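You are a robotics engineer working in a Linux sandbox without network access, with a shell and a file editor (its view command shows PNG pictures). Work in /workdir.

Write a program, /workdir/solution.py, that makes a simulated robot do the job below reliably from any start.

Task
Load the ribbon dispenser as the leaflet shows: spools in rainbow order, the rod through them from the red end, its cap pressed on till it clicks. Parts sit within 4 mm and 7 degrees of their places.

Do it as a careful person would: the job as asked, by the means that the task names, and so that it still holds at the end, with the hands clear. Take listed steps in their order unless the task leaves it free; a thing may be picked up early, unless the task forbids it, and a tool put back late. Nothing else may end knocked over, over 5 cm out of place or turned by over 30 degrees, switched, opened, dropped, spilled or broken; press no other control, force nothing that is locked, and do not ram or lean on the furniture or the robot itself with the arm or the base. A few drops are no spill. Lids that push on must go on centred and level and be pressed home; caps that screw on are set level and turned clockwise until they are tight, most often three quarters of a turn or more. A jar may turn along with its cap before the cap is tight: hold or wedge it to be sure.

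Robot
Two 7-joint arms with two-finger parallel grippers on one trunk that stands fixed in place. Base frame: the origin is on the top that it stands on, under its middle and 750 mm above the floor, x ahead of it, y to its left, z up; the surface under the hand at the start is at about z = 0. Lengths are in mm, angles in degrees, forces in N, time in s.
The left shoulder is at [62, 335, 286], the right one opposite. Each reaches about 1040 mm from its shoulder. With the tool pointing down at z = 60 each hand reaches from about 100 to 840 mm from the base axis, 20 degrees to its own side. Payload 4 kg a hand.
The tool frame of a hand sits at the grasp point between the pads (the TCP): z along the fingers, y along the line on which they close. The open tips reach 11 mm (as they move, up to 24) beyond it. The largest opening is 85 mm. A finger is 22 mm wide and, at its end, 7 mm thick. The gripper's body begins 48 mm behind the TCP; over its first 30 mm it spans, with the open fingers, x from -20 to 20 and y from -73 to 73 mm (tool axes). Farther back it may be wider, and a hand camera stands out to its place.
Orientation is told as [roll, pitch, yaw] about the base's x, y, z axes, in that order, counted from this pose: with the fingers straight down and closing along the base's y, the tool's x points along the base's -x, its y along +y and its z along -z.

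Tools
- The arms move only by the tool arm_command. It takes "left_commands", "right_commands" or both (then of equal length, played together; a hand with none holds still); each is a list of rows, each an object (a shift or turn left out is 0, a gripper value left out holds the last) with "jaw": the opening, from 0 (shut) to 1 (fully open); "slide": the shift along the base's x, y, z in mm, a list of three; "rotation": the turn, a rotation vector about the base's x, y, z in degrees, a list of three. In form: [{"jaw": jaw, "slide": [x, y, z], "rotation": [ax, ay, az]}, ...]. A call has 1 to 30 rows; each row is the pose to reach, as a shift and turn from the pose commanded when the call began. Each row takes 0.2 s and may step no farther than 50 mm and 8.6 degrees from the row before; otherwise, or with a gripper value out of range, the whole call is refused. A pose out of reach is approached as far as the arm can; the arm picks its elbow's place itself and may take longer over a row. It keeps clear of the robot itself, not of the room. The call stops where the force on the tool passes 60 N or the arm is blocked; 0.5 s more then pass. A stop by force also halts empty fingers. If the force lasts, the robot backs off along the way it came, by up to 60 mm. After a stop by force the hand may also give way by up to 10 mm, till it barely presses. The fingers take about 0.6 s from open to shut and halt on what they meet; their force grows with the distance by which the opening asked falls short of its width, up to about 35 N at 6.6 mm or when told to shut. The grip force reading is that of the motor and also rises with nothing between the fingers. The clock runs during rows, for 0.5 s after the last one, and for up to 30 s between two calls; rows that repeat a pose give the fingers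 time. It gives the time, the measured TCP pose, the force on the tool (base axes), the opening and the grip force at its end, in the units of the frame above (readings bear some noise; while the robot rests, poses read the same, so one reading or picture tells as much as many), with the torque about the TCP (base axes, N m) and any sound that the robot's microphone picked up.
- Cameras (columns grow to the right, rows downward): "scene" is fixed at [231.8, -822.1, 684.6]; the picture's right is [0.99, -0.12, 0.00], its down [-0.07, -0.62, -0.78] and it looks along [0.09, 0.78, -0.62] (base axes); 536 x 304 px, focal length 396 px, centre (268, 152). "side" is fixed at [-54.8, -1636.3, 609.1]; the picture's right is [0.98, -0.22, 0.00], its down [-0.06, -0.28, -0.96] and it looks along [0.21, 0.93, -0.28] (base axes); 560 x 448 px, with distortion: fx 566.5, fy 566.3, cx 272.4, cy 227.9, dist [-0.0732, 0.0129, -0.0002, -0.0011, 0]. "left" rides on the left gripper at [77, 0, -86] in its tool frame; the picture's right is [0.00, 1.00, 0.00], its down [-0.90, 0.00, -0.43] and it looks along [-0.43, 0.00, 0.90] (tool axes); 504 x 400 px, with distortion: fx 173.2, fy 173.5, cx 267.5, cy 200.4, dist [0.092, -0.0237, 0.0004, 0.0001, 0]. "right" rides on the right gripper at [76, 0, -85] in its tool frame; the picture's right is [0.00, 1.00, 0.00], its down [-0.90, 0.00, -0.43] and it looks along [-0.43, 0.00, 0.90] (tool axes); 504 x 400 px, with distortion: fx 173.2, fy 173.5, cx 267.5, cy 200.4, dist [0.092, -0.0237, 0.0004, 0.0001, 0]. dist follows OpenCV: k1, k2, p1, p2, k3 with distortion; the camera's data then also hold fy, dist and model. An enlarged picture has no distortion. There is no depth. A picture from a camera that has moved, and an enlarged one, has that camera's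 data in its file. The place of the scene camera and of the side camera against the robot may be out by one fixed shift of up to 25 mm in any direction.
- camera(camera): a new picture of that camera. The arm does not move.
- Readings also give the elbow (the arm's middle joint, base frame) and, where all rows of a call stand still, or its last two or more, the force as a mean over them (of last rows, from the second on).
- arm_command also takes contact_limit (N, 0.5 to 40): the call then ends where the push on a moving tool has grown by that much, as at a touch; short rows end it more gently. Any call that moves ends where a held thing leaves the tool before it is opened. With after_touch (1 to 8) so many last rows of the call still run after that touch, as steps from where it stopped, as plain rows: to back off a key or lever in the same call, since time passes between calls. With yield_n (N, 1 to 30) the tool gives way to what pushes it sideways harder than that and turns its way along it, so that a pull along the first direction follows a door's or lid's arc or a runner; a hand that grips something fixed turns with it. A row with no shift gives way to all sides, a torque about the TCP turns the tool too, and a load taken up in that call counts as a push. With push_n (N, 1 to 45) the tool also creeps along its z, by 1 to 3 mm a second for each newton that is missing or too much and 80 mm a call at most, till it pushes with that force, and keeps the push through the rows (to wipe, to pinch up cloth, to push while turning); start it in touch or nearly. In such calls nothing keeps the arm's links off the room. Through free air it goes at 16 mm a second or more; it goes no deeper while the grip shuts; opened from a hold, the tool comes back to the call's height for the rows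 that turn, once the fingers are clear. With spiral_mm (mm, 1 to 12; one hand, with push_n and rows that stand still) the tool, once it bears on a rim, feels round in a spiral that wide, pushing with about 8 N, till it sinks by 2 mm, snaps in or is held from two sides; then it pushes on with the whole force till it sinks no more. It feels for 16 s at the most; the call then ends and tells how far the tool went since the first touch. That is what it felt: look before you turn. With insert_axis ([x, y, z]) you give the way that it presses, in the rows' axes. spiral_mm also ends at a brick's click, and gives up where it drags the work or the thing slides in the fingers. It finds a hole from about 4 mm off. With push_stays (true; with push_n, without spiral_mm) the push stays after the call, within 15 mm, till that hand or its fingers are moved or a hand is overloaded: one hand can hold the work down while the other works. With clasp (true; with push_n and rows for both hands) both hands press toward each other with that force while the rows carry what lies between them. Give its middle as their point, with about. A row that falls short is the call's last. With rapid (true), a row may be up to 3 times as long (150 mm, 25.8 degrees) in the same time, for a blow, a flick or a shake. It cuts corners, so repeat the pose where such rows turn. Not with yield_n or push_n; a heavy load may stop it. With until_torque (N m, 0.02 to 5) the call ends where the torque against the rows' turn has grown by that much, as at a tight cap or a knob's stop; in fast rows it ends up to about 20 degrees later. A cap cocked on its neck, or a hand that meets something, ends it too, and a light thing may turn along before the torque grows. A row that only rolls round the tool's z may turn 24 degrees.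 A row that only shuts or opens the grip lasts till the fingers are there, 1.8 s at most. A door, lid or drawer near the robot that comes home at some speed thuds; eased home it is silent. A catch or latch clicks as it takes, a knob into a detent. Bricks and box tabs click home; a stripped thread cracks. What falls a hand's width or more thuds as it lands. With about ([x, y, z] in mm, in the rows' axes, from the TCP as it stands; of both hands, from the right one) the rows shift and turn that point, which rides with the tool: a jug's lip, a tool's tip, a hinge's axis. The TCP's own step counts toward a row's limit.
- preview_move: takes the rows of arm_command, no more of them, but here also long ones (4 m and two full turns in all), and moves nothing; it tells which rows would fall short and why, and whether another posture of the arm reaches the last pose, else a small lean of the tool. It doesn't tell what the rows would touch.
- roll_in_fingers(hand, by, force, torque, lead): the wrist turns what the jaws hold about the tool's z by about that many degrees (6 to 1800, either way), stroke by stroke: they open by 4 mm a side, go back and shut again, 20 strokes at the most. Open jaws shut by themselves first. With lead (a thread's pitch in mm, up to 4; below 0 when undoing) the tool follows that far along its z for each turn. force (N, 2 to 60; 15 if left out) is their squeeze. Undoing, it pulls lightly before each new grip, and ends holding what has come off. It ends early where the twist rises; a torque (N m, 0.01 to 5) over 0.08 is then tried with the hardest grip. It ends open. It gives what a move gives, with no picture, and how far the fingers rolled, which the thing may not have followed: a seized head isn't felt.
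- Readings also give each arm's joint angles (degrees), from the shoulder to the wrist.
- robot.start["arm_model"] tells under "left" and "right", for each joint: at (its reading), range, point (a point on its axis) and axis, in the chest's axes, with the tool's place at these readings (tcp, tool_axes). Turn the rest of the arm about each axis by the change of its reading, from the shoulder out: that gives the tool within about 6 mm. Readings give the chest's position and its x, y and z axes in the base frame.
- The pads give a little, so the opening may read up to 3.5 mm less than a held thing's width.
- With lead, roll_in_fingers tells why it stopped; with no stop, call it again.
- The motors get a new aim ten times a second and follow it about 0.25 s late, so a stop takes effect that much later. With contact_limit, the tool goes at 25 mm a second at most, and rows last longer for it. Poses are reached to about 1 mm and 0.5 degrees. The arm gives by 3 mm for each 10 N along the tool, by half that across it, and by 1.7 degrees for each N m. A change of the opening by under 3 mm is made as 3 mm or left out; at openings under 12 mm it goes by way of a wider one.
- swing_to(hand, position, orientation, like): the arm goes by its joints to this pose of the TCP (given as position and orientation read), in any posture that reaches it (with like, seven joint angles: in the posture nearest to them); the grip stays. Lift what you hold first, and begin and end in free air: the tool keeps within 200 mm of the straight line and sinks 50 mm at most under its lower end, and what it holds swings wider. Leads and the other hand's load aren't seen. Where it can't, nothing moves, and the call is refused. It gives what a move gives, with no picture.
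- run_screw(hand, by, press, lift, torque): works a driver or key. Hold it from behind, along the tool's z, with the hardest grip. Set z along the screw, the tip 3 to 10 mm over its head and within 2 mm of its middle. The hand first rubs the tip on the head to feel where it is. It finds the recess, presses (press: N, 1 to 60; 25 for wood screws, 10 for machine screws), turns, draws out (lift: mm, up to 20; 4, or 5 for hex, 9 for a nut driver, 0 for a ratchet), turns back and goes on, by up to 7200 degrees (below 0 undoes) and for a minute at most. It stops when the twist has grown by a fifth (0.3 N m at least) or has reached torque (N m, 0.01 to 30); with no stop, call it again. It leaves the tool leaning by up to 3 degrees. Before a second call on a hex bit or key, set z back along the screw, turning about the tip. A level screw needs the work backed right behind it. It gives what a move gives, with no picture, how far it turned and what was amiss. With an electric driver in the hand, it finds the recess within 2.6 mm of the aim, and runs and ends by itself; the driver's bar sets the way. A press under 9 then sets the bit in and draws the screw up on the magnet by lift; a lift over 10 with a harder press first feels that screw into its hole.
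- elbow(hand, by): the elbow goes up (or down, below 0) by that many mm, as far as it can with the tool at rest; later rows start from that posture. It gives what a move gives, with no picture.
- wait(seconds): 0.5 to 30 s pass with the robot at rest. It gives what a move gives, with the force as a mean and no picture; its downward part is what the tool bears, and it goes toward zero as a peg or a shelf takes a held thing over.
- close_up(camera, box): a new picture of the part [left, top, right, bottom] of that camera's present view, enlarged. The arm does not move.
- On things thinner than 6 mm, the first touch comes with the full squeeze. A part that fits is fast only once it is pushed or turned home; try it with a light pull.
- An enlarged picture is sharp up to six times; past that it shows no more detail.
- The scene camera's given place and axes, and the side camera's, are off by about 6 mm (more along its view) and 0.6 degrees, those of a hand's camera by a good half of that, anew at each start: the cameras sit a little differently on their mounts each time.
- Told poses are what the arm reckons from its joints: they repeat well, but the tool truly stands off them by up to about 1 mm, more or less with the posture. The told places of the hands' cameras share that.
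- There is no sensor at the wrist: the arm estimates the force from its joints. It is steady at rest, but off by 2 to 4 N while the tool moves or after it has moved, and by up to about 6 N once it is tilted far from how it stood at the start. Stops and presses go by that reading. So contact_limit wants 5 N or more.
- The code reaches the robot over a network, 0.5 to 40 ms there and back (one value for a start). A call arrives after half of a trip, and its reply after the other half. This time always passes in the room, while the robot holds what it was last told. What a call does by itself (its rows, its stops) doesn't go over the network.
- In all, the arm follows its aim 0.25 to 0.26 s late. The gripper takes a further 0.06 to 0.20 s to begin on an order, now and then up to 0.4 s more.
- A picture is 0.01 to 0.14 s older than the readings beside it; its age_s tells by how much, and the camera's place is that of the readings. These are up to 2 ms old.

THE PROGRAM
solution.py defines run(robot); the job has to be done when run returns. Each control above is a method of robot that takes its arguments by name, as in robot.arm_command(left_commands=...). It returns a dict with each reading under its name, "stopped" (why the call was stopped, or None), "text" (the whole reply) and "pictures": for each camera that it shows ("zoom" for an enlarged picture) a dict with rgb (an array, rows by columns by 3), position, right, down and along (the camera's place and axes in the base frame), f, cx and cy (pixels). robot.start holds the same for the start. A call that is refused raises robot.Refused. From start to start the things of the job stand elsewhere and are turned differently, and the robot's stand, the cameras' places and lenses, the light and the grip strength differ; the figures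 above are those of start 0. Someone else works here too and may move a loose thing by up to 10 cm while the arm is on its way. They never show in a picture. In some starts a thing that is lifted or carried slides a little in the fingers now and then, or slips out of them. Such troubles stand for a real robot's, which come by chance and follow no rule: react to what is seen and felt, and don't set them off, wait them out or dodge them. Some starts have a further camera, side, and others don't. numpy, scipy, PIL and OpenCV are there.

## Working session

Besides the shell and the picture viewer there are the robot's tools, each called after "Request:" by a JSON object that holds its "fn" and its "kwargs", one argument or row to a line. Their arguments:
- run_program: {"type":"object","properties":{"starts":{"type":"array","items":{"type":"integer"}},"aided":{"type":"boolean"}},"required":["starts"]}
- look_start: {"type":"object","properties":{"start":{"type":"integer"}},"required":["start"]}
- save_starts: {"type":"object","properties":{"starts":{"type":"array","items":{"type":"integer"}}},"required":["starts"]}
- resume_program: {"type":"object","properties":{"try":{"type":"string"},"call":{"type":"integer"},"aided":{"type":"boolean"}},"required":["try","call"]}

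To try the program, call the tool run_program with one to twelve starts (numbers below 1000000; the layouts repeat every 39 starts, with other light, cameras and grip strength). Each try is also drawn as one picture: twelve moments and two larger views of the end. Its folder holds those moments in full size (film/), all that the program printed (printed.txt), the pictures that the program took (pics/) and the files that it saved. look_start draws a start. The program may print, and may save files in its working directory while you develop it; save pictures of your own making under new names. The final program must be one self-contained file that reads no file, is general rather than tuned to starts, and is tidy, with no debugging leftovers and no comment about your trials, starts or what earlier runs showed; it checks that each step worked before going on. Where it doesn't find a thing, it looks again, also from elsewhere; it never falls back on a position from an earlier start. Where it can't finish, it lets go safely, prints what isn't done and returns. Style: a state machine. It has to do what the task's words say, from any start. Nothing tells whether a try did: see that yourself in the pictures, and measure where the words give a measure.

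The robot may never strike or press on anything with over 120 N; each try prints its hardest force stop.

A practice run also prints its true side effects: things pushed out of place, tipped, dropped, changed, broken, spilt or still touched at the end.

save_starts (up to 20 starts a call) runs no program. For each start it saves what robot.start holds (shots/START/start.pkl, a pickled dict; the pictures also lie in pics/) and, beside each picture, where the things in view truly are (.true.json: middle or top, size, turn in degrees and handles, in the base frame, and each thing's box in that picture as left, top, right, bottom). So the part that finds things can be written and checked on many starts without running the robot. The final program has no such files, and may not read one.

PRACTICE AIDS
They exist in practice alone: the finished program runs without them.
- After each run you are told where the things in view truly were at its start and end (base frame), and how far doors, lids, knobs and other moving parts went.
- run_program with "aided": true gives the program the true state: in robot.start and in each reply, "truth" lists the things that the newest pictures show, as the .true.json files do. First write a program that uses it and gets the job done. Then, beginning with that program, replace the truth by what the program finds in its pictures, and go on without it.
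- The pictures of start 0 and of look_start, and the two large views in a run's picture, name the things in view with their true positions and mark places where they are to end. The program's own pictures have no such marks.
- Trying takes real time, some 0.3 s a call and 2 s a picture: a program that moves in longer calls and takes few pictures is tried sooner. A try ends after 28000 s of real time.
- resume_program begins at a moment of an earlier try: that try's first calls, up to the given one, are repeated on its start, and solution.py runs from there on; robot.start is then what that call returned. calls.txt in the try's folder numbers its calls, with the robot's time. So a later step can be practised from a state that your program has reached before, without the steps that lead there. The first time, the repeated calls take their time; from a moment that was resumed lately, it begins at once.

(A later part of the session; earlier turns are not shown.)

```bash
cd /workdir; cat > survey.py <<'E'
import json,pickle,glob,numpy as np
import matplotlib
E
python3 -c "import matplotlib; print(matplotlib.__version__)"; python3 -c "import scipy,cv2,numpy,PIL; print(scipy.__version__,cv2.__version__,numpy.__version__,PIL.__version__)"; pip list 2>/dev/null
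cat > survey.py <<'E'
import json,pickle,glob,numpy as np
for s in range(39):
    st=pickle.load(open(f'shots/{s}/start.pkl','rb'))
    th={}
    for f in glob.glob(f'shots/{s}/pics/*.true.json'):
        for t in json.load(open(f))['things']: th[t['name']]=t
    print(s,'cams',list(st['pictures']),'L',st['left_position'],st['left_orientation'],'R',st['right_position'],st['right_orientation'],'scene',st['pictures']['scene']['position'],st['pictures']['scene']['f'],st['pictures']['scene']['rgb'].shape,st['pictures']['left']['f'],st['pictures']['left']['rgb'].shape, 'chest',st['chest position'])
    print('    '+'; '.join(f"{n.replace(' spool','')} {[int(x) for x in t['centre']]}"+(f" y{t['yaw']:.0f} t{t['tilt']} {t['size']}" if 'spool' not in n or t['tilt']!=0 or t['size']!=[50,50,22] else '') for n,t in th.items()))
E
python3 survey.py
```

```text
1.16.1 4.12.0 2.3.5 12.3.0
0 cams ['scene', 'right', 'left', 'side'] L [542.4, 29.7, 300.4] [0.0, 0.0, 0.0] R [445.1, -386.4, 323.7] [0.0, 0.0, 0.1] scene [ 231.8 -822.1  684.6] 396.0 (304, 536, 3) 173.2 (400, 504, 3) chest [0.0, 0.1, 285.9]
    ribbon dispenser [332, -74, 29] y-78 t0 [241.0, 80.0, 57.0]; red [180, -294, 11]; orange [266, 184, 11]; yellow [156, -207, 11]; green [128, 25, 11]; teal [414, 193, 11]; blue [358, -367, 11]; purple [287, 341, 11]; pink [439, -328, 11]; wooden rod [445, -50, 28] y-168 t90 [24.0, 24.0, 282.0]; end cap [446, -232, 13] y15 t0 [24.0, 24.0, 25.0]; leaflet [639, -9, 133] y-78 t0 [420.0, 193.0, 265.0]; rod rest [442, -35, 15] y-78 t0 [170.0, 40.0, 30.0]; flameless candle [501, -709, 32] y-79 t0 [38.0, 38.0, 64.0]
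1 cams ['scene', 'right', 'left', 'side'] L [487.1, 394.4, 285.9] [0.0, 0.0, 0.0] R [376.2, -1.3, 321.4] [0.0, -0.1, 0.0] scene [1324.6  883.9 1335.8] 417.6 (304, 536, 3) 173.2 (400, 504, 3) chest [0.1, 0.0, 286.0]
    ribbon dispenser [495, 98, 29] y-163 t0 [241.0, 80.0, 57.0]; red [380, 276, 11]; orange [795, 249, 11]; yellow [292, 55, 11]; green [590, 259, 11]; teal [721, 191, 11]; blue [217, -19, 11]; purple [707, 346, 11]; pink [326, 203, 11]; wooden rod [528, -13, 28] y107 t90 [24.0, 24.0, 282.0]; end cap [170, 131, 13] y43 t0 [24.0, 24.0, 25.0]; rod rest [542, -7, 15] y-163 t0 [170.0, 40.0, 30.0]; leaflet [586, -202, 133] y-163 t0 [420.0, 193.0, 265.0]
2 cams ['scene', 'right', 'left', 'side'] L [376.0, -15.0, 274.3] [0.0, 0.0, 0.1] R [457.9, -429.2, 311.3] [-0.1, -0.1, 0.1] scene [-172.1  208.3  857. ] 306.8 (304, 536, 3) 173.2 (400, 504, 3) chest [0.0, -0.3, 285.7]
    ribbon dispenser [258, -143, 29] y-77 t0 [241.0, 80.0, 57.0]; red [470, -475, 11]; orange [437, 246, 11]; yellow [229, -521, 11]; green [373, 142, 11]; teal [176, 156, 11]; blue [193, -314, 11]; purple [96, 216, 11]; pink [434, -376, 11]; wooden rod [370, -117, 28] y-167 t90 [24.0, 24.0, 282.0]; end cap [287, -350, 13] y88 t0 [24.0, 24.0, 25.0]; leaflet [563, -73, 133] y-77 t0 [420.0, 193.0, 265.0]; rod rest [366, -103, 15] y-77 t0 [170.0, 40.0, 30.0]
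3 cams ['scene', 'right', 'left', 'side'] L [436.2, 144.1, 296.5] [0.0, 0.0, 0.0] R [502.2, -368.2, 336.5] [0.0, 0.0, 0.0] scene [ 143.6 -691.8  678.8] 307.5 (304, 536, 3) 173.2 (400, 504, 3) chest [0.2, -0.1, 285.9]
    ribbon dispenser [174, -89, 29] y43 t0 [241.0, 80.0, 57.0]; red [366, -397, 11]; orange [314, 333, 11]; yellow [322, -250, 11]; green [218, 141, 11]; teal [323, 186, 11]; blue [485, -355, 11]; purple [415, 348, 11]; pink [336, -72, 11]; wooden rod [444, 23, 28] y-169 t90 [24.0, 24.0, 282.0]; end cap [431, -241, 13] y-131 t0 [24.0, 24.0, 25.0]; leaflet [638, 61, 133] y-79 t0 [420.0, 193.0, 265.0]; rod rest [440, 37, 15] y-79 t0 [170.0, 40.0, 30.0]; flameless candle [501, -639, 32] y-79 t0 [38.0, 38.0, 64.0]
4 cams ['scene', 'right', 'left', 'side'] L [374.5, -36.9, 252.6] [0.0, 0.0, 0.0] R [438.9, -451.9, 340.2] [0.0, 0.0, 0.1] scene [-176.5  141.1  861.3] 296.1 (304, 536, 3) 173.2 (400, 504, 3) chest [0.1, -0.1, 285.8]
    ribbon dispenser [330, -141, 29] y-79 t0 [241.0, 80.0, 57.0]; red [141, -263, 11]; orange [174, 128, 11]; yellow [405, -421, 11]; green [135, -74, 11]; teal [199, 34, 11]; blue [325, -352, 11]; purple [263, 220, 11]; pink [537, -378, 11]; wooden rod [444, -119, 28] y-169 t90 [24.0, 24.0, 282.0]; end cap [329, -444, 13] y-127 t0 [24.0, 24.0, 25.0]; rod rest [440, -104, 15] y-79 t0 [170.0, 40.0, 30.0]; leaflet [638, -81, 133] y-79 t0 [420.0, 193.0, 265.0]
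5 cams ['scene', 'right', 'left', 'side'] L [436.9, 143.5, 287.1] [0.0, 0.0, 0.0] R [490.2, -234.6, 264.6] [0.0, 0.0, 0.0] scene [-101.3  272.1  843.4] 315.7 (304, 536, 3) 173.2 (400, 504, 3) chest [0.0, 0.1, 285.7]
    ribbon dispenser [326, -16, 29] y-78 t0 [241.0, 80.0, 57.0]; red [438, -282, 11]; orange [366, 314, 11]; yellow [177, -225, 11]; green [207, 112, 11]; teal [390, 218, 11]; blue [483, -376, 11]; purple [100, 133, 11]; pink [260, -192, 11]; wooden rod [439, 9, 28] y-168 t90 [24.0, 24.0, 282.0]; end cap [200, -95, 13] y-27 t0 [24.0, 24.0, 25.0]; leaflet [632, 52, 133] y-78 t0 [420.0, 193.0, 265.0]; rod rest [435, 24, 15] y-78 t0 [170.0, 40.0, 30.0]
6 cams ['scene', 'right', 'left', 'side'] L [376.0, -15.5, 340.6] [-0.1, 0.0, 0.2] R [459.4, -524.8, 287.0] [0.0, -0.1, 0.0] scene [-354.   224.5  697.9] 351.4 (304, 536, 3) 173.2 (400, 504, 3) chest [-0.0, 0.1, 285.8]
    ribbon dispenser [260, -70, 29] y-79 t0 [241.0, 80.0, 57.0]; red [216, -308, 11]; orange [140, 66, 11]; yellow [120, -212, 11]; green [192, 189, 11]; teal [337, 223, 11]; blue [158, -364, 11]; purple [69, 148, 11]; pink [394, -328, 11]; wooden rod [373, -48, 28] y-169 t90 [24.0, 24.0, 282.0]; end cap [275, -440, 13] y121 t0 [24.0, 24.0, 25.0]; leaflet [568, -10, 133] y-79 t0 [420.0, 193.0, 265.0]; flameless candle [430, -709, 32] y-79 t0 [38.0, 38.0, 64.0]; rod rest [370, -33, 15] y-79 t0 [170.0, 40.0, 30.0]; corner post [385, -820, 80] y11 t0 [18.0, 18.0, 147.0]; candle cup [332, -729, 9] y-79 t0 [48.0, 48.0, 17.0]
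7 cams ['scene', 'right', 'left', 'side'] L [375.2, -31.8, 263.9] [0.0, 0.0, 0.0] R [437.7, -641.7, 306.5] [0.0, 0.1, 0.0] scene [-264.   339.5  881.5] 283.0 (304, 536, 3) 173.2 (400, 504, 3) chest [0.1, 0.0, 285.7]
    ribbon dispenser [330, -141, 29] y-79 t0 [241.0, 80.0, 57.0]; red [190, -222, 11]; orange [48, 183, 11]; yellow [187, -457, 11]; green [175, -14, 11]; teal [329, 138, 11]; blue [400, -444, 11]; purple [400, 84, 11]; pink [587, -407, 11]; wooden rod [444, -119, 28] y-169 t90 [24.0, 24.0, 282.0]; end cap [292, -435, 13] y-168 t0 [24.0, 24.0, 25.0]; rod rest [440, -104, 15] y-79 t0 [170.0, 40.0, 30.0]; leaflet [638, -81, 133] y-79 t0 [420.0, 193.0, 265.0]; flameless candle [500, -780, 32] y-79 t0 [38.0, 38.0, 64.0]; corner post [456, -891, 80] y11 t0 [18.0, 18.0, 147.0]; candle cup [402, -799, 9] y-79 t0 [48.0, 48.0, 17.0]
8 cams ['scene', 'right', 'left', 'side'] L [543.4, 11.1, 282.4] [0.1, 0.0, 0.0] R [516.7, -512.1, 283.0] [0.0, 0.0, 0.1] scene [-337.6  234.5  798.1] 323.7 (304, 536, 3) 173.2 (400, 504, 3) chest [-0.2, 0.1, 285.8]
    ribbon dispenser [326, -54, 29] y-77 t0 [241.0, 80.0, 57.0]; red [230, -165, 11]; orange [452, 310, 11]; yellow [438, -311, 11]; green [117, -8, 11]; teal [364, 172, 11]; blue [309, -246, 11]; purple [70, 177, 11]; pink [188, -425, 11]; wooden rod [438, -28, 28] y-167 t90 [24.0, 24.0, 282.0]; end cap [301, -330, 13] y-170 t0 [24.0, 24.0, 25.0]; leaflet [631, 17, 133] y-77 t0 [420.0, 193.0, 265.0]; rod rest [434, -13, 15] y-77 t0 [170.0, 40.0, 30.0]; flameless candle [501, -709, 32] y-79 t0 [38.0, 38.0, 64.0]; candle cup [403, -729, 9] y-79 t0 [48.0, 48.0, 17.0]; corner post [456, -820, 80] y11 t0 [18.0, 18.0, 147.0]
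9 cams ['scene', 'right', 'left', 'side'] L [449.9, 93.0, 250.6] [0.1, 0.1, 0.1] R [514.1, -392.5, 312.1] [0.0, 0.0, 0.0] scene [ 332.6 -771.6  652.9] 390.8 (304, 536, 3) 173.2 (400, 504, 3) chest [-0.1, -0.0, 285.7]
    ribbon dispenser [169, -33, 29] y-131 t0 [241.0, 80.0, 57.0]; red [280, -191, 11]; orange [259, 202, 11]; yellow [226, -275, 11]; green [443, 263, 11]; teal [324, 305, 11]; blue [532, -276, 11]; purple [308, 89, 11]; pink [445, -309, 11]; wooden rod [431, -70, 28] y-164 t90 [24.0, 24.0, 282.0]; end cap [392, -270, 13] y-128 t0 [24.0, 24.0, 25.0]; leaflet [621, -17, 133] y-74 t0 [420.0, 193.0, 265.0]; rod rest [426, -56, 15] y-74 t0 [170.0, 40.0, 30.0]; flameless candle [501, -709, 32] y-79 t0 [38.0, 38.0, 64.0]
10 cams ['scene', 'right', 'left', 'side'] L [373.4, -44.5, 342.5] [0.0, 0.0, 0.0] R [449.5, -548.2, 304.6] [0.0, 0.0, 0.0] scene [  101.4 -1016.5   625.2] 417.6 (304, 536, 3) 173.2 (400, 504, 3) chest [0.2, 0.1, 286.0]
    ribbon dispenser [306, -165, 29] y-67 t0 [241.0, 80.0, 57.0]; red [370, -476, 11]; orange [370, 157, 11]; yellow [399, -330, 11]; green [163, 52, 11]; teal [331, 249, 11]; blue [192, -401, 11]; purple [168, 167, 11]; pink [519, -280, 11]; wooden rod [413, -120, 28] y-157 t90 [24.0, 24.0, 282.0]; end cap [475, -446, 13] y-170 t0 [24.0, 24.0, 25.0]; flameless candle [501, -709, 32] y-79 t0 [38.0, 38.0, 64.0]; leaflet [595, -43, 133] y-67 t0 [420.0, 193.0, 265.0]; rod rest [406, -107, 15] y-67 t0 [170.0, 40.0, 30.0]; candle cup [403, -729, 9] y-79 t0 [48.0, 48.0, 17.0]; corner post [456, -820, 80] y11 t0 [18.0, 18.0, 147.0]
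11 cams ['scene', 'right', 'left', 'side'] L [369.3, 71.4, 356.2] [0.0, 0.0, 0.0] R [348.9, -299.8, 345.4] [0.0, 0.0, 0.0] scene [ 697.9 -617.3  773.5] 325.7 (304, 536, 3) 173.2 (400, 504, 3) chest [0.1, -0.1, 285.8]
    ribbon dispenser [228, -99, 29] y126 t0 [241.0, 80.0, 57.0]; red [406, -212, 11]; orange [267, 194, 11]; yellow [321, -346, 11]; green [319, 278, 11]; teal [390, 163, 11]; blue [166, -255, 11]; purple [92, 85, 11]; pink [479, -401, 11]; wooden rod [444, -48, 28] y-169 t90 [24.0, 24.0, 282.0]; end cap [584, -298, 13] y16 t0 [24.0, 24.0, 25.0]; rod rest [440, -33, 15] y-79 t0 [170.0, 40.0, 30.0]; leaflet [638, -10, 133] y-79 t0 [420.0, 193.0, 265.0]
12 cams ['scene', 'right', 'left', 'side'] L [459.9, -8.4, 358.3] [0.1, 0.0, 0.0] R [413.0, -629.0, 264.5] [0.0, 0.0, 0.1] scene [-62.8 206.2 961. ] 295.6 (304, 536, 3) 173.2 (400, 504, 3) chest [0.1, -0.2, 285.8]
    ribbon dispenser [134, -177, 29] y160 t0 [241.0, 80.0, 57.0]; red [311, -251, 11]; orange [326, 138, 11]; yellow [459, -368, 11]; green [122, 55, 11]; teal [281, -25, 11]; blue [175, -377, 11]; purple [309, 278, 11]; pink [548, -418, 11]; wooden rod [444, -119, 28] y-169 t90 [24.0, 24.0, 282.0]; end cap [343, -311, 13] y45 t0 [24.0, 24.0, 25.0]; flameless candle [501, -780, 32] y-79 t0 [38.0, 38.0, 64.0]; candle cup [403, -799, 9] y-79 t0 [48.0, 48.0, 17.0]; corner post [397, -902, 80] y-79 t0 [18.0, 18.0, 147.0]; leaflet [638, -81, 133] y-79 t0 [420.0, 193.0, 265.0]
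13 cams ['scene', 'right', 'left', 'side'] L [452.6, 82.6, 272.2] [0.0, 0.0, 0.1] R [481.6, -251.7, 274.1] [0.1, 0.0, 0.1] scene [-300.1  224.8  762.3] 417.6 (304, 536, 3) 173.2 (400, 504, 3) chest [-0.0, 0.1, 285.8]
    ribbon dispenser [330, -70, 29] y-79 t0 [241.0, 80.0, 57.0]; red [193, -214, 11]; orange [404, 192, 11]; yellow [392, -281, 11]; green [356, 278, 11]; teal [206, 119, 11]; blue [171, -115, 11]; purple [292, 216, 11]; pink [232, -345, 11]; wooden rod [444, -48, 28] y-169 t90 [24.0, 24.0, 282.0]; end cap [506, -247, 13] y-164 t0 [24.0, 24.0, 25.0]; leaflet [638, -10, 133] y-79 t0 [420.0, 193.0, 265.0]; rod rest [440, -33, 15] y-79 t0 [170.0, 40.0, 30.0]
14 cams ['scene', 'right', 'left', 'side'] L [376.4, -2.3, 261.6] [0.0, 0.0, 0.0] R [397.2, -584.1, 314.2] [0.0, -0.1, 0.0] scene [  34.9 -883.8  725. ] 375.7 (304, 536, 3) 173.2 (400, 504, 3) chest [0.1, -0.1, 286.0]
    ribbon dispenser [324, -143, 29] y-80 t0 [241.0, 80.0, 57.0]; red [527, -380, 11]; orange [186, 178, 11]; yellow [324, -434, 11]; green [363, 256, 11]; teal [399, 146, 11]; blue [179, -277, 11]; purple [335, 77, 11]; pink [264, -530, 11]; wooden rod [438, -122, 28] y-170 t90 [24.0, 24.0, 282.0]; end cap [452, -483, 13] y-173 t0 [24.0, 24.0, 25.0]; rod rest [435, -107, 15] y-80 t0 [170.0, 40.0, 30.0]; leaflet [633, -86, 133] y-80 t0 [420.0, 193.0, 265.0]; flameless candle [500, -780, 32] y-79 t0 [38.0, 38.0, 64.0]; candle cup [402, -799, 9] y-79 t0 [48.0, 48.0, 17.0]; corner post [456, -891, 80] y11 t0 [18.0, 18.0, 147.0]
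15 cams ['scene', 'right', 'left', 'side'] L [372.8, -44.7, 339.4] [0.0, 0.1, 0.0] R [406.3, -477.4, 322.2] [0.0, 0.0, 0.0] scene [-138.9  208.   850.6] 271.4 (304, 536, 3) 173.2 (400, 504, 3) chest [0.1, 0.0, 285.9]
    ribbon dispenser [126, -142, 29] y-66 t0 [241.0, 80.0, 57.0]; red [460, -415, 11]; orange [381, 187, 11]; yellow [358, -400, 11]; green [197, 41, 11]; teal [367, 65, 11]; blue [367, -242, 11]; purple [86, 171, 11]; pink [589, -441, 11]; wooden rod [444, -119, 28] y-169 t90 [24.0, 24.0, 282.0]; end cap [204, -319, 13] y73 t0 [24.0, 24.0, 25.0]; rod rest [440, -104, 15] y-79 t0 [170.0, 40.0, 30.0]; leaflet [638, -81, 133] y-79 t0 [420.0, 193.0, 265.0]; flameless candle [501, -780, 32] y-79 t0 [38.0, 38.0, 64.0]
16 cams ['scene', 'right', 'left', 'side'] L [446.0, 112.9, 283.6] [0.0, 0.0, 0.0] R [457.4, -293.8, 299.1] [0.0, -0.1, 0.0] scene [ 417.8 -826.9  604.9] 417.6 (304, 536, 3) 173.2 (400, 504, 3) chest [-0.0, 0.1, 285.8]
    ribbon dispenser [337, -75, 29] y-75 t0 [241.0, 80.0, 57.0]; red [454, -301, 11]; orange [392, 271, 11]; yellow [146, -244, 11]; green [236, 354, 11]; teal [191, 111, 11]; blue [557, -258, 11]; purple [131, 219, 11]; pink [312, -287, 11]; wooden rod [449, -44, 28] y-165 t90 [24.0, 24.0, 282.0]; end cap [192, -149, 13] y107 t0 [24.0, 24.0, 25.0]; leaflet [640, 8, 133] y-75 t0 [420.0, 193.0, 265.0]; rod rest [444, -30, 15] y-75 t0 [170.0, 40.0, 30.0]; flameless candle [501, -639, 32] y-79 t0 [38.0, 38.0, 64.0]
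17 cams ['scene', 'right', 'left', 'side'] L [376.5, -4.8, 271.3] [0.0, 0.0, 0.0] R [361.4, -553.4, 255.0] [0.0, 0.0, 0.0] scene [-204.   411.7  670.1] 318.9 (304, 536, 3) 173.2 (400, 504, 3) chest [-0.0, 0.2, 285.8]
    ribbon dispenser [234, -85, 29] y-81 t0 [241.0, 80.0, 57.0]; red [507, -373, 11]; orange [282, 142, 11]; yellow [298, -335, 11]; green [63, -173, 11]; teal [126, 203, 11]; blue [175, -388, 11]; purple [83, 140, 11]; pink [248, -543, 11]; wooden rod [348, -67, 28] y-171 t90 [24.0, 24.0, 282.0]; end cap [415, -256, 13] y-3 t0 [24.0, 24.0, 25.0]; leaflet [544, -35, 133] y-81 t0 [420.0, 193.0, 265.0]; rod rest [345, -52, 15] y-81 t0 [170.0, 40.0, 30.0]; flameless candle [430, -780, 32] y-79 t0 [38.0, 38.0, 64.0]; candle cup [332, -799, 9] y-79 t0 [48.0, 48.0, 17.0]; corner post [385, -891, 80] y11 t0 [18.0, 18.0, 147.0]
18 cams ['scene', 'right', 'left', 'side'] L [455.6, 431.8, 353.8] [0.0, -0.1, 0.1] R [376.0, -9.9, 285.6] [0.0, 0.0, 0.0] scene [-176.3  177.5  825.2] 333.7 (304, 536, 3) 173.2 (400, 504, 3) chest [0.0, 0.1, 286.0]
    ribbon dispenser [495, 152, 29] y-160 t0 [241.0, 80.0, 57.0]; red [353, -78, 11]; orange [694, 229, 11]; yellow [103, 108, 11]; green [903, 223, 11]; teal [769, 186, 11]; blue [427, 289, 11]; purple [871, 136, 11]; pink [257, 216, 11]; wooden rod [535, 43, 28] y110 t90 [24.0, 24.0, 282.0]; end cap [281, 61, 13] y162 t0 [24.0, 24.0, 25.0]; leaflet [603, -142, 133] y-160 t0 [420.0, 193.0, 265.0]; rod rest [549, 49, 15] y-160 t0 [170.0, 40.0, 30.0]
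19 cams ['scene', 'right', 'left', 'side'] L [535.0, -95.2, 271.4] [0.0, 0.0, 0.0] R [494.7, -543.7, 290.3] [0.0, -0.1, 0.0] scene [-143.   191.2  880.9] 290.0 (304, 536, 3) 173.2 (400, 504, 3) chest [0.0, -0.1, 285.9]
    ribbon dispenser [51, -159, 29] y-136 t0 [241.0, 80.0, 57.0]; red [199, -175, 11]; orange [388, 189, 11]; yellow [441, -356, 11]; green [138, 146, 11]; teal [211, -37, 11]; blue [256, -461, 11]; purple [319, 70, 11]; pink [430, -499, 11]; wooden rod [374, -131, 28] y-168 t90 [24.0, 24.0, 282.0]; end cap [6, -381, 13] y105 t0 [24.0, 24.0, 25.0]; leaflet [568, -90, 133] y-78 t0 [420.0, 193.0, 265.0]; rod rest [370, -116, 15] y-78 t0 [170.0, 40.0, 30.0]; flameless candle [430, -780, 32] y-79 t0 [38.0, 38.0, 64.0]; candle cup [332, -799, 9] y-79 t0 [48.0, 48.0, 17.0]; corner post [385, -891, 80] y11 t0 [18.0, 18.0, 147.0]
20 cams ['scene', 'right', 'left', 'side'] L [502.6, 502.3, 328.5] [0.0, 0.0, 0.0] R [374.1, -41.0, 281.8] [0.0, 0.0, 0.0] scene [-313.8  178.5  844.2] 338.2 (304, 536, 3) 173.2 (400, 504, 3) chest [-0.1, -0.2, 285.7]
    ribbon dispenser [501, 104, 29] y-167 t0 [241.0, 80.0, 57.0]; red [181, -107, 11]; orange [897, 27, 11]; yellow [88, 92, 11]; green [662, 200, 11]; teal [609, 363, 11]; blue [119, 254, 11]; purple [796, 189, 11]; pink [384, 220, 11]; wooden rod [528, -8, 28] y103 t90 [24.0, 24.0, 282.0]; end cap [216, 233, 13] y-26 t0 [24.0, 24.0, 25.0]; leaflet [574, -201, 133] y-167 t0 [420.0, 193.0, 265.0]; rod rest [542, -4, 15] y-167 t0 [170.0, 40.0, 30.0]
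21 cams ['scene', 'right', 'left', 'side'] L [447.9, 308.3, 315.5] [0.0, 0.0, 0.1] R [451.9, -84.4, 301.2] [0.0, 0.0, 0.0] scene [-354.8  376.7 1145.2] 417.6 (304, 536, 3) 173.2 (400, 504, 3) chest [0.1, -0.0, 285.8]
    ribbon dispenser [462, 163, 29] y48 t0 [241.0, 80.0, 57.0]; red [268, 88, 11]; orange [754, 82, 11]; yellow [385, 254, 11]; green [718, 204, 11]; teal [842, 287, 11]; blue [119, 189, 11]; purple [861, 43, 11]; pink [109, 10, 11]; wooden rod [552, -6, 28] y99 t90 [24.0, 24.0, 282.0]; end cap [230, -68, 13] y92 t0 [24.0, 24.0, 25.0]; leaflet [583, -201, 133] y-171 t0 [420.0, 193.0, 265.0]; rod rest [567, -3, 15] y-171 t0 [170.0, 40.0, 30.0]
22 cams ['scene', 'right', 'left', 'side'] L [540.9, -51.3, 294.1] [0.0, 0.0, -0.1] R [467.5, -579.9, 319.6] [0.0, 0.0, -0.1] scene [-48.7 148.6 901.5] 286.2 (304, 536, 3) 173.2 (400, 504, 3) chest [-0.1, -0.1, 285.8]
    ribbon dispenser [288, -154, 29] y-76 t0 [241.0, 80.0, 57.0]; red [335, -508, 11]; orange [342, 105, 11]; yellow [456, -334, 11]; green [283, 164, 11]; teal [474, 202, 11]; blue [177, -295, 11]; purple [194, 135, 11]; pink [478, -549, 11]; wooden rod [400, -126, 28] y-166 t90 [24.0, 24.0, 282.0]; end cap [383, -428, 13] y-140 t0 [24.0, 24.0, 25.0]; leaflet [592, -78, 133] y-76 t0 [420.0, 193.0, 265.0]; rod rest [396, -112, 15] y-76 t0 [170.0, 40.0, 30.0]; flameless candle [500, -780, 32] y-79 t0 [38.0, 38.0, 64.0]; candle cup [402, -799, 9] y-79 t0 [48.0, 48.0, 17.0]; corner post [456, -891, 80] y11 t0 [18.0, 18.0, 147.0]
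23 cams ['scene', 'right', 'left', 'side'] L [438.3, 138.3, 307.1] [0.0, 0.0, -0.1] R [414.8, -199.3, 331.3] [0.0, 0.0, 0.0] scene [ -727.8 -1287.5  1542. ] 417.6 (304, 536, 3) 173.2 (400, 504, 3) chest [-0.2, -0.1, 286.0]
    ribbon dispenser [284, 3, 29] y-90 t0 [241.0, 80.0, 57.0]; red [486, -294, 11]; orange [465, 269, 11]; yellow [195, -350, 11]; green [290, 378, 11]; teal [322, 264, 11]; blue [358, -294, 11]; purple [157, 153, 11]; pink [308, -215, 11]; wooden rod [399, 3, 28] y180 t90 [24.0, 24.0, 282.0]; end cap [238, -244, 13] y-57 t0 [24.0, 24.0, 25.0]; leaflet [597, 2, 133] y-90 t0 [420.0, 193.0, 265.0]; rod rest [399, 18, 15] y-90 t0 [170.0, 40.0, 30.0]
24 cams ['scene', 'right', 'left', 'side'] L [478.3, 336.8, 263.2] [0.0, -0.1, 0.0] R [443.1, -123.1, 304.1] [0.0, 0.0, 0.0] scene [1111.3  673.2  614.6] 385.8 (304, 536, 3) 173.2 (400, 504, 3) chest [0.1, -0.1, 285.9]
    ribbon dispenser [494, 98, 29] y-164 t0 [241.0, 80.0, 57.0]; red [410, 218, 11]; orange [889, 180, 11]; yellow [111, 8, 11]; green [752, 312, 11]; teal [936, 95, 11]; blue [228, -94, 11]; purple [704, 140, 11]; pink [268, 4, 11]; wooden rod [526, -14, 28] y106 t90 [24.0, 24.0, 282.0]; end cap [330, 173, 13] y118 t0 [24.0, 24.0, 25.0]; leaflet [580, -204, 133] y-164 t0 [420.0, 193.0, 265.0]; rod rest [540, -9, 15] y-164 t0 [170.0, 40.0, 30.0]
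25 cams ['scene', 'right', 'left', 'side'] L [540.0, -62.9, 309.3] [0.0, 0.0, 0.0] R [390.4, -491.2, 302.1] [0.0, 0.0, -0.2] scene [-192.7  355.9  773.4] 346.6 (304, 536, 3) 173.2 (400, 504, 3) chest [0.1, -0.3, 285.7]
    ribbon dispenser [268, -148, 29] y-85 t0 [241.0, 80.0, 57.0]; red [394, -377, 11]; orange [303, 238, 11]; yellow [234, -487, 11]; green [169, 22, 11]; teal [155, 149, 11]; blue [299, -563, 11]; purple [324, 41, 11]; pink [463, -463, 11]; wooden rod [383, -137, 28] y-175 t90 [24.0, 24.0, 282.0]; end cap [166, -290, 13] y135 t0 [24.0, 24.0, 25.0]; leaflet [580, -119, 133] y-85 t0 [420.0, 193.0, 265.0]; rod rest [381, -122, 15] y-85 t0 [170.0, 40.0, 30.0]; flameless candle [465, -815, 32] y-79 t0 [38.0, 38.0, 64.0]
26 cams ['scene', 'right', 'left', 'side'] L [415.6, 351.0, 346.5] [0.4, -0.1, 0.1] R [375.2, -24.9, 272.8] [0.0, 0.0, 0.0] scene [861.4 703.2 725.6] 386.9 (304, 536, 3) 173.2 (400, 504, 3) chest [0.0, 0.1, 285.8]
    ribbon dispenser [494, 119, 29] y-162 t0 [241.0, 80.0, 57.0]; red [254, 94, 11]; orange [772, 166, 11]; yellow [78, 94, 11]; green [396, 216, 11]; teal [820, 91, 11]; blue [271, 253, 11]; purple [638, 272, 11]; pink [176, -58, 11]; wooden rod [530, 9, 28] y108 t90 [24.0, 24.0, 282.0]; end cap [314, 128, 13] y-4 t0 [24.0, 24.0, 25.0]; rod rest [544, 14, 15] y-162 t0 [170.0, 40.0, 30.0]; leaflet [592, -180, 133] y-162 t0 [420.0, 193.0, 265.0]
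27 cams ['scene', 'right', 'left', 'side'] L [450.2, 306.0, 322.9] [0.1, -0.1, 0.2] R [454.9, -68.3, 284.8] [0.0, -0.1, 0.0] scene [831.9 768.8 649.4] 414.8 (304, 536, 3) 173.2 (400, 504, 3) chest [0.1, -0.0, 285.7]
    ribbon dispenser [539, 115, 29] y-166 t0 [241.0, 80.0, 57.0]; red [621, 275, 11]; orange [735, 102, 11]; yellow [210, 266, 11]; green [798, 15, 11]; teal [855, 178, 11]; blue [292, 188, 11]; purple [745, 253, 11]; pink [351, 10, 11]; wooden rod [566, 3, 28] y104 t90 [24.0, 24.0, 282.0]; end cap [222, 45, 13] y-155 t0 [24.0, 24.0, 25.0]; leaflet [613, -190, 133] y-166 t0 [420.0, 193.0, 265.0]; rod rest [580, 7, 15] y-166 t0 [170.0, 40.0, 30.0]
28 cams ['scene', 'right', 'left', 'side'] L [537.8, 76.9, 305.9] [-0.1, 0.0, 0.1] R [462.6, -285.4, 356.0] [0.0, -0.1, 0.0] scene [-200.9  424.7 1202.3] 415.8 (304, 536, 3) 173.2 (400, 504, 3) chest [0.0, 0.1, 285.6]
    ribbon dispenser [250, -73, 29] y124 t0 [241.0, 80.0, 57.0]; red [374, -284, 11]; orange [309, 213, 11]; yellow [151, -263, 11]; green [241, 123, 11]; teal [451, 356, 11]; blue [238, -217, 11]; purple [110, 201, 11]; pink [586, -285, 11]; wooden rod [435, -18, 28] y-162 t90 [24.0, 24.0, 282.0]; end cap [415, -212, 13] y-88 t0 [24.0, 24.0, 25.0]; leaflet [624, 43, 133] y-72 t0 [420.0, 193.0, 265.0]; rod rest [430, -4, 15] y-72 t0 [170.0, 40.0, 30.0]
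29 cams ['scene', 'right', 'left', 'side'] L [372.7, -49.7, 256.4] [0.0, 0.0, 0.0] R [451.7, -601.6, 248.3] [0.0, 0.0, 0.0] scene [-231.7  289.2  741.1] 330.9 (304, 536, 3) 173.2 (400, 504, 3) chest [-0.1, 0.2, 285.9]
    ribbon dispenser [334, -157, 29] y-78 t0 [241.0, 80.0, 57.0]; red [541, -350, 11]; orange [474, 230, 11]; yellow [277, -334, 11]; green [154, 25, 11]; teal [147, 196, 11]; blue [442, -329, 11]; purple [327, 136, 11]; pink [385, -551, 11]; wooden rod [447, -133, 28] y-168 t90 [24.0, 24.0, 282.0]; end cap [381, -452, 13] y95 t0 [24.0, 24.0, 25.0]; rod rest [443, -119, 15] y-78 t0 [170.0, 40.0, 30.0]; flameless candle [500, -780, 32] y-79 t0 [38.0, 38.0, 64.0]; leaflet [641, -92, 133] y-78 t0 [420.0, 193.0, 265.0]; candle cup [402, -799, 9] y-79 t0 [48.0, 48.0, 17.0]; corner post [456, -891, 80] y11 t0 [18.0, 18.0, 147.0]
30 cams ['scene', 'right', 'left', 'side'] L [543.3, 11.2, 291.5] [0.0, -0.1, 0.1] R [434.7, -494.6, 338.2] [-0.1, -0.1, 0.1] scene [-290.1  430.1  725.4] 327.6 (304, 536, 3) 173.2 (400, 504, 3) chest [-0.1, -0.1, 285.9]
    ribbon dispenser [325, -83, 29] y-74 t0 [241.0, 80.0, 57.0]; red [199, -205, 11]; orange [117, 234, 11]; yellow [360, -435, 11]; green [176, 50, 11]; teal [234, 173, 11]; blue [279, -249, 11]; purple [332, 288, 11]; pink [458, -330, 11]; wooden rod [437, -52, 28] y-164 t90 [24.0, 24.0, 282.0]; end cap [378, -301, 13] y-20 t0 [24.0, 24.0, 25.0]; leaflet [627, 1, 133] y-74 t0 [420.0, 193.0, 265.0]; rod rest [432, -38, 15] y-74 t0 [170.0, 40.0, 30.0]; flameless candle [501, -709, 32] y-79 t0 [38.0, 38.0, 64.0]; candle cup [403, -729, 9] y-79 t0 [48.0, 48.0, 17.0]; corner post [456, -820, 80] y11 t0 [18.0, 18.0, 147.0]
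31 cams ['scene', 'right', 'left', 'side'] L [374.2, -41.4, 344.3] [0.0, -0.1, 0.0] R [449.2, -629.0, 316.3] [0.0, 0.0, 0.0] scene [ 204.6 -921.4  677.1] 326.0 (304, 536, 3) 173.2 (400, 504, 3) chest [0.0, -0.1, 285.8]
    ribbon dispenser [312, -156, 29] y-79 t0 [241.0, 80.0, 57.0]; red [365, -567, 11]; orange [444, 137, 11]; yellow [252, -530, 11]; green [196, 1, 11]; teal [242, 89, 11]; blue [252, -315, 11]; purple [237, 207, 11]; pink [411, -410, 11]; wooden rod [425, -134, 28] y-169 t90 [24.0, 24.0, 282.0]; end cap [92, -177, 13] y-22 t0 [24.0, 24.0, 25.0]; flameless candle [500, -780, 32] y-79 t0 [38.0, 38.0, 64.0]; rod rest [422, -120, 15] y-79 t0 [170.0, 40.0, 30.0]; corner post [456, -891, 80] y11 t0 [18.0, 18.0, 147.0]; candle cup [402, -799, 9] y-79 t0 [48.0, 48.0, 17.0]; leaflet [620, -97, 133] y-79 t0 [420.0, 193.0, 265.0]
32 cams ['scene', 'right', 'left', 'side'] L [543.2, -1.3, 328.4] [0.0, 0.1, -0.1] R [450.1, -436.8, 326.9] [-0.1, 0.0, 0.0] scene [-98.2 313.5 790.1] 313.4 (304, 536, 3) 173.2 (400, 504, 3) chest [-0.0, 0.1, 285.8]
    ribbon dispenser [330, -141, 29] y-79 t0 [241.0, 80.0, 57.0]; red [264, -420, 11]; orange [342, 211, 11]; yellow [398, -561, 11]; green [326, 91, 11]; teal [408, 115, 11]; blue [204, -254, 11]; purple [211, 163, 11]; pink [525, -341, 11]; wooden rod [444, -119, 28] y-169 t90 [24.0, 24.0, 282.0]; end cap [436, -402, 13] y-96 t0 [24.0, 24.0, 25.0]; leaflet [638, -81, 133] y-79 t0 [420.0, 193.0, 265.0]; rod rest [440, -104, 15] y-79 t0 [170.0, 40.0, 30.0]
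33 cams ['scene', 'right', 'left', 'side'] L [510.7, 573.7, 257.0] [0.0, 0.0, 0.0] R [375.2, -19.3, 339.5] [0.1, 0.0, 0.1] scene [1195.3  832.2  961.6] 417.6 (304, 536, 3) 173.2 (400, 504, 3) chest [0.0, -0.2, 285.8]
    ribbon dispenser [504, 105, 29] y-166 t0 [241.0, 80.0, 57.0]; red [102, 120, 11]; orange [735, 372, 11]; yellow [127, -43, 11]; green [613, 286, 11]; teal [710, 100, 11]; blue [203, 324, 11]; purple [799, 148, 11]; pink [278, 109, 11]; wooden rod [531, -8, 28] y104 t90 [24.0, 24.0, 282.0]; end cap [303, 41, 13] y132 t0 [24.0, 24.0, 25.0]; leaflet [579, -200, 133] y-166 t0 [420.0, 193.0, 265.0]; rod rest [546, -4, 15] y-166 t0 [170.0, 40.0, 30.0]
34 cams ['scene', 'right', 'left', 'side'] L [375.8, -12.1, 343.0] [0.0, 0.0, 0.0] R [418.0, -431.9, 354.3] [0.0, 0.0, -0.3] scene [-251.5  344.   714. ] 347.0 (304, 536, 3) 173.2 (400, 504, 3) chest [-0.2, -0.0, 285.8]
    ribbon dispenser [187, -188, 29] y-135 t0 [241.0, 80.0, 57.0]; red [408, -327, 11]; orange [199, -22, 11]; yellow [507, -405, 11]; green [340, 175, 11]; teal [313, 311, 11]; blue [225, -285, 11]; purple [218, 182, 11]; pink [315, -223, 11]; wooden rod [432, -93, 28] y-171 t90 [24.0, 24.0, 282.0]; end cap [209, -391, 13] y-28 t0 [24.0, 24.0, 25.0]; rod rest [429, -78, 15] y-81 t0 [170.0, 40.0, 30.0]; leaflet [627, -60, 133] y-81 t0 [420.0, 193.0, 265.0]; flameless candle [501, -709, 32] y-79 t0 [38.0, 38.0, 64.0]
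35 cams ['scene', 'right', 'left', 'side'] L [376.3, -22.1, 251.5] [0.0, 0.0, 0.0] R [445.9, -441.0, 252.0] [0.0, -0.1, 0.0] scene [-131.2  312.3  714.6] 321.4 (304, 536, 3) 173.2 (400, 504, 3) chest [0.1, -0.0, 285.7]
    ribbon dispenser [276, -125, 29] y-76 t0 [241.0, 80.0, 57.0]; red [229, -343, 11]; orange [402, 169, 11]; yellow [216, -441, 11]; green [195, 128, 11]; teal [256, 201, 11]; blue [392, -425, 11]; purple [327, 88, 11]; pink [555, -395, 11]; wooden rod [388, -98, 28] y-166 t90 [24.0, 24.0, 282.0]; end cap [448, -347, 13] y106 t0 [24.0, 24.0, 25.0]; rod rest [384, -83, 15] y-76 t0 [170.0, 40.0, 30.0]; leaflet [581, -51, 133] y-76 t0 [420.0, 193.0, 265.0]; flameless candle [465, -745, 32] y-79 t0 [38.0, 38.0, 64.0]; candle cup [367, -764, 9] y-79 t0 [48.0, 48.0, 17.0]
36 cams ['scene', 'right', 'left', 'side'] L [542.8, 26.1, 345.7] [0.0, 0.0, 0.0] R [433.6, -326.8, 271.0] [-0.1, 0.0, 0.1] scene [-192.8  251.6  927.5] 391.7 (304, 536, 3) 173.2 (400, 504, 3) chest [-0.1, 0.3, 285.8]
    ribbon dispenser [295, -35, 29] y-79 t0 [241.0, 80.0, 57.0]; red [406, -380, 11]; orange [221, 197, 11]; yellow [326, -311, 11]; green [137, 63, 11]; teal [293, 372, 11]; blue [216, -339, 11]; purple [363, 282, 11]; pink [398, -211, 11]; wooden rod [409, -13, 28] y-169 t90 [24.0, 24.0, 282.0]; end cap [138, -118, 13] y-157 t0 [24.0, 24.0, 25.0]; leaflet [603, 25, 133] y-79 t0 [420.0, 193.0, 265.0]; rod rest [405, 2, 15] y-79 t0 [170.0, 40.0, 30.0]; flameless candle [465, -674, 32] y-79 t0 [38.0, 38.0, 64.0]
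37 cams ['scene', 'right', 'left', 'side'] L [436.1, 145.3, 290.6] [0.0, 0.0, 0.0] R [454.6, -299.2, 313.5] [0.1, -0.1, -0.1] scene [-124.8  232.6  906.9] 357.2 (304, 536, 3) 173.2 (400, 504, 3) chest [-0.1, 0.0, 285.7]
    ribbon dispenser [333, -75, 29] y-79 t0 [241.0, 80.0, 57.0]; red [486, -329, 11]; orange [328, 313, 11]; yellow [371, -481, 11]; green [303, 143, 11]; teal [395, 198, 11]; blue [424, -244, 11]; purple [113, 26, 11]; pink [251, -209, 11]; wooden rod [446, -52, 28] y-169 t90 [24.0, 24.0, 282.0]; end cap [167, -168, 13] y48 t0 [24.0, 24.0, 25.0]; leaflet [640, -12, 133] y-79 t0 [420.0, 193.0, 265.0]; rod rest [442, -37, 15] y-79 t0 [170.0, 40.0, 30.0]
38 cams ['scene', 'right', 'left', 'side'] L [437.0, 322.8, 353.0] [0.1, 0.0, 0.0] R [375.5, 5.6, 332.5] [0.0, 0.0, 0.1] scene [942.7 653.  750. ] 355.9 (304, 536, 3) 173.2 (400, 504, 3) chest [0.0, -0.1, 285.9]
    ribbon dispenser [454, 310, 29] y36 t0 [241.0, 80.0, 57.0]; red [393, 125, 11]; orange [877, 185, 11]; yellow [237, 239, 11]; green [728, 229, 11]; teal [654, 102, 11]; blue [322, 26, 11]; purple [774, -6, 11]; pink [183, 148, 11]; wooden rod [522, -15, 28] y105 t90 [24.0, 24.0, 282.0]; end cap [223, -79, 13] y-164 t0 [24.0, 24.0, 25.0]; rod rest [537, -10, 15] y-165 t0 [170.0, 40.0, 30.0]; leaflet [574, -206, 133] y-165 t0 [420.0, 193.0, 265.0]Traceback (most recent call last):
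  File "<string>", line 1, in <module>
    import matplotlib; print(matplotlib.__version__)
    ^^^^^^^^^^^^^^^^^
ModuleNotFoundError: No module named 'matplotlib'
```

```bash
cd /workdir; mkdir -p tmp; cat > mont.py <<'E'
import pickle,cv2,numpy as np,sys
def mont(ims,cols,scale=1):
    h=max(i.shape[0] for i in ims); w=max(i.shape[1] for i in ims)
    rows=(len(ims)+cols-1)//cols
    M=np.zeros((rows*h,cols*w,3),np.uint8)
    for k,i in enumerate(ims):
        M[(k//cols)*h:(k//cols)*h+i.shape[0],(k%cols)*w:(k%cols)*w+i.shape[1]]=i
    if scale!=1: M=cv2.resize(M,None,fx=scale,fy=scale,interpolation=cv2.INTER_CUBIC if scale>1 else cv2.INTER_AREA)
    return M
def save(n,M): cv2.imwrite(n,M[:,:,::-1])
if __name__=='__main__':
    cam=sys.argv[1]; ss=[int(x) for x in sys.argv[3:]]
    ims=[]
    for s in ss:
        im=pickle.load(open(f'shots/{s}/start.pkl','rb'))['pictures'][cam]['rgb'].copy()
        cv2.putText(im,str(s),(5,20),0,0.7,(255,255,0),2); ims.append(im)
    save('tmp/m.png',mont(ims,int(sys.argv[2])))
E
python3 mont.py scene 3 0 1 2 3 9 11 12 15 18 19 21 23
```

```text
(no output)
```

View /workdir/tmp/m.png

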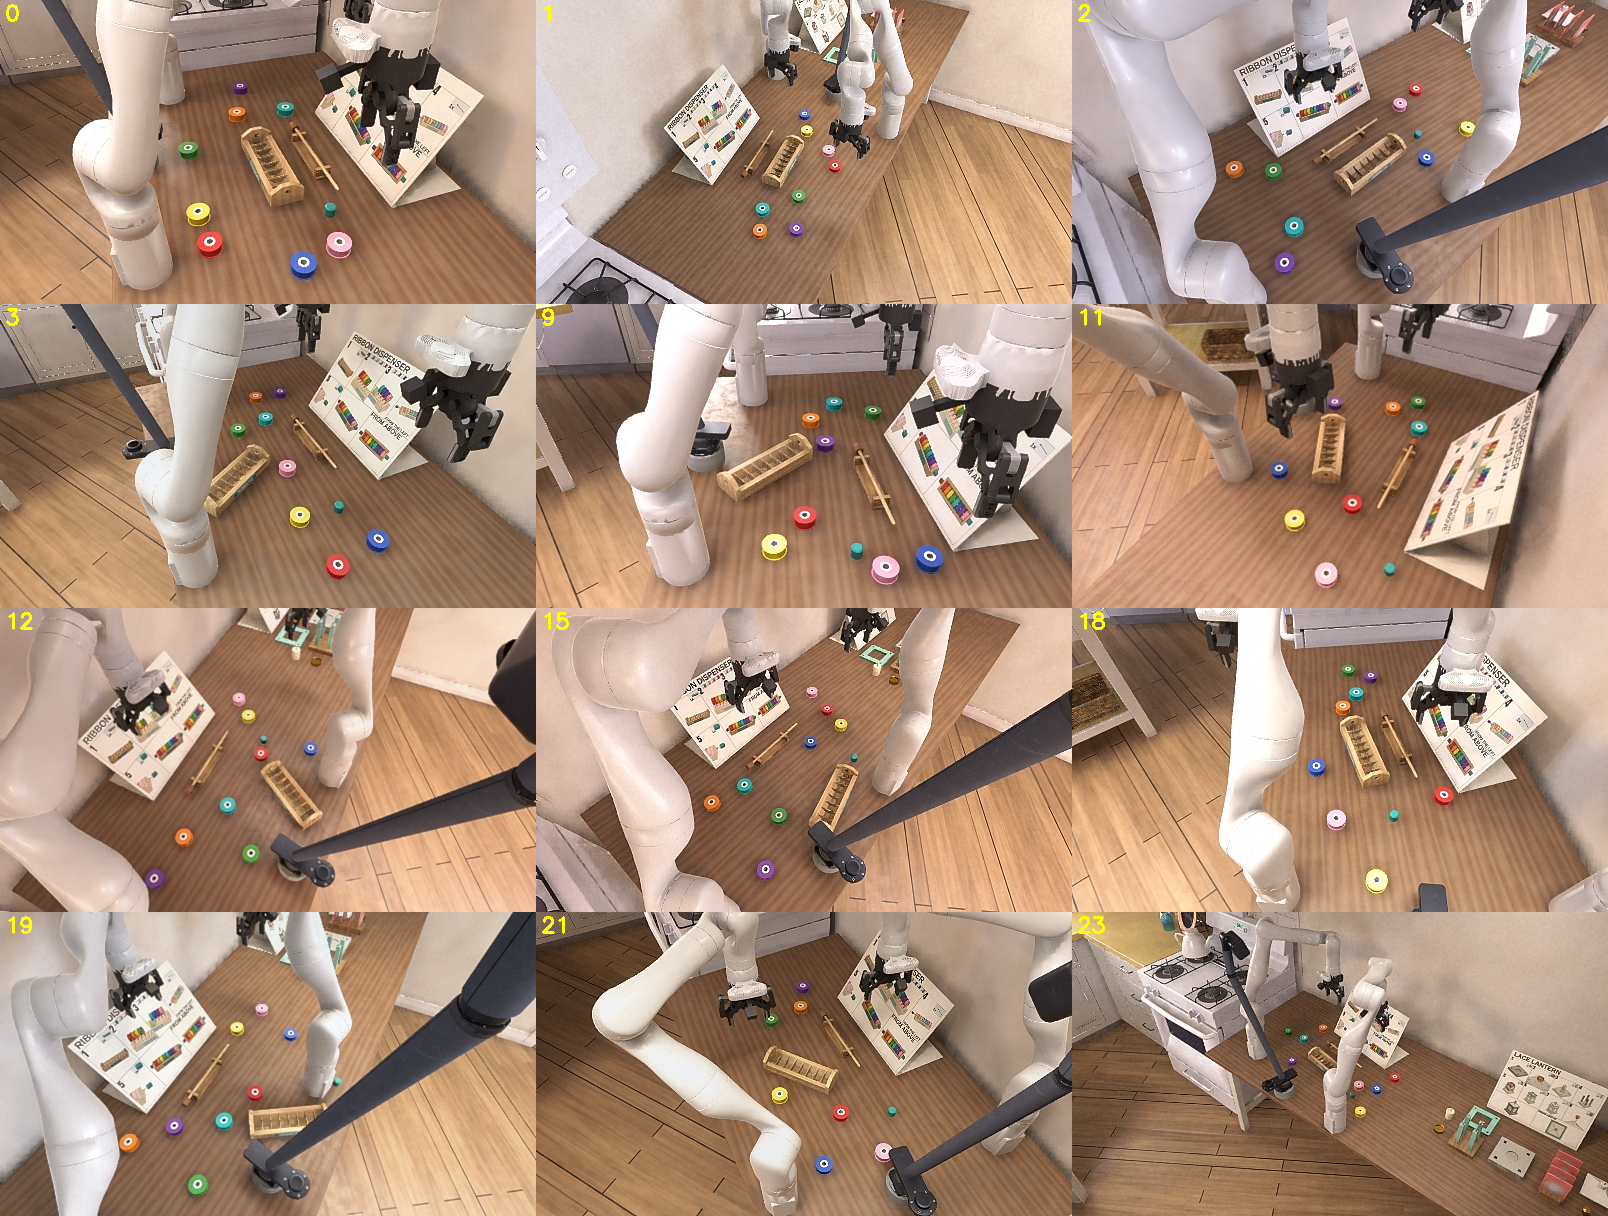

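```bash
cd /workdir; cat > lib0.py <<'E'
import numpy as np, cv2
from scipy.spatial.transform import Rotation as Rot
R0=np.diag([-1.,1,-1])
class R:
    def __init__(s,robot):
        s.r=robot; s.last=robot.start
        s.cmd={h:s.pose(h) for h in('left','right')}
    def pose(s,h):
        return np.array(s.last[h+'_position'],float), Rot.from_euler('xyz',s.last[h+'_orientation'],degrees=True)
    def go(s,h,p,rot=None,jaw=None,step=40,astep=8,hold=0,**kw):
        p0,r0=s.cmd[h]
        p=np.array(p,float)
        if rot is None: rot=r0
        elif not isinstance(rot,Rot): rot=Rot.from_euler('xyz',rot,degrees=True)
        dv=(rot*r0.inv()).as_rotvec(degrees=True); dp=p-p0
        n=max(1,int(np.ceil(max(np.linalg.norm(dp)/step,np.linalg.norm(dv)/astep))))
        done=0
        while done<n:
            k=min(30-hold,n-done)
            rows=[dict(slide=(dp*(i+1)/n).tolist(),rotation=(dv*(i+1)/n).tolist()) for i in range(k)]
            rows+=[dict(rows[-1]) for _ in range(hold)]
            if jaw is not None:
                for r in rows: r['jaw']=jaw
            s.last=s.r.arm_command(**{h+'_commands':rows},**kw)
            done+=k
            if s.last['stopped']: 
                print('STOP',s.last['stopped']); s.cmd[h]=s.pose(h); return s.last
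        s.cmd[h]=(p,rot)
        return s.last
    def zoom(s,cam,box):
        return s.r.close_up(camera=cam,box=list(box))
E
cat lib0.py > solution.py; cat >> solution.py <<'E'
def run(robot):
    r=R(robot)
    r.go('right',[400,-400,350])
    o=r.go('left',[420,20,300],[0,-40,0])
    print(o['text']); print(o.keys(), o['pictures'].keys())
    o=robot.camera(camera='left'); print(o['text']); print(o.keys())
    o=r.zoom('left',[100,0,430,260]); print(o['text']); print({k:v if k!='rgb' else v.shape for k,v in o['pictures']['zoom'].items()})
    o=r.zoom('left',[150,40,270,140])
    o=r.zoom('left',[250,40,370,140])
    o=r.zoom('left',[150,120,270,220])
    o=r.zoom('left',[250,120,370,220])
    o=r.go('left',[332,-74,150],[0,0,12])
    o=robot.camera(camera='left')
    o=r.zoom('left',[100,50,430,260])
    o=r.zoom('left',[100,50,270,200])
    o=r.zoom('left',[260,50,430,200])
    o=r.go('left',[445,-50,150],[0,0,12])
    o=r.zoom('left',[100,50,430,260])
    o=r.zoom('left',[100,50,270,200])
    o=r.zoom('left',[260,50,430,200])
    o=r.zoom('scene',[230,110,350,220])
    o=r.zoom('scene',[280,190,370,280])
E
```

```text
(no output)
```

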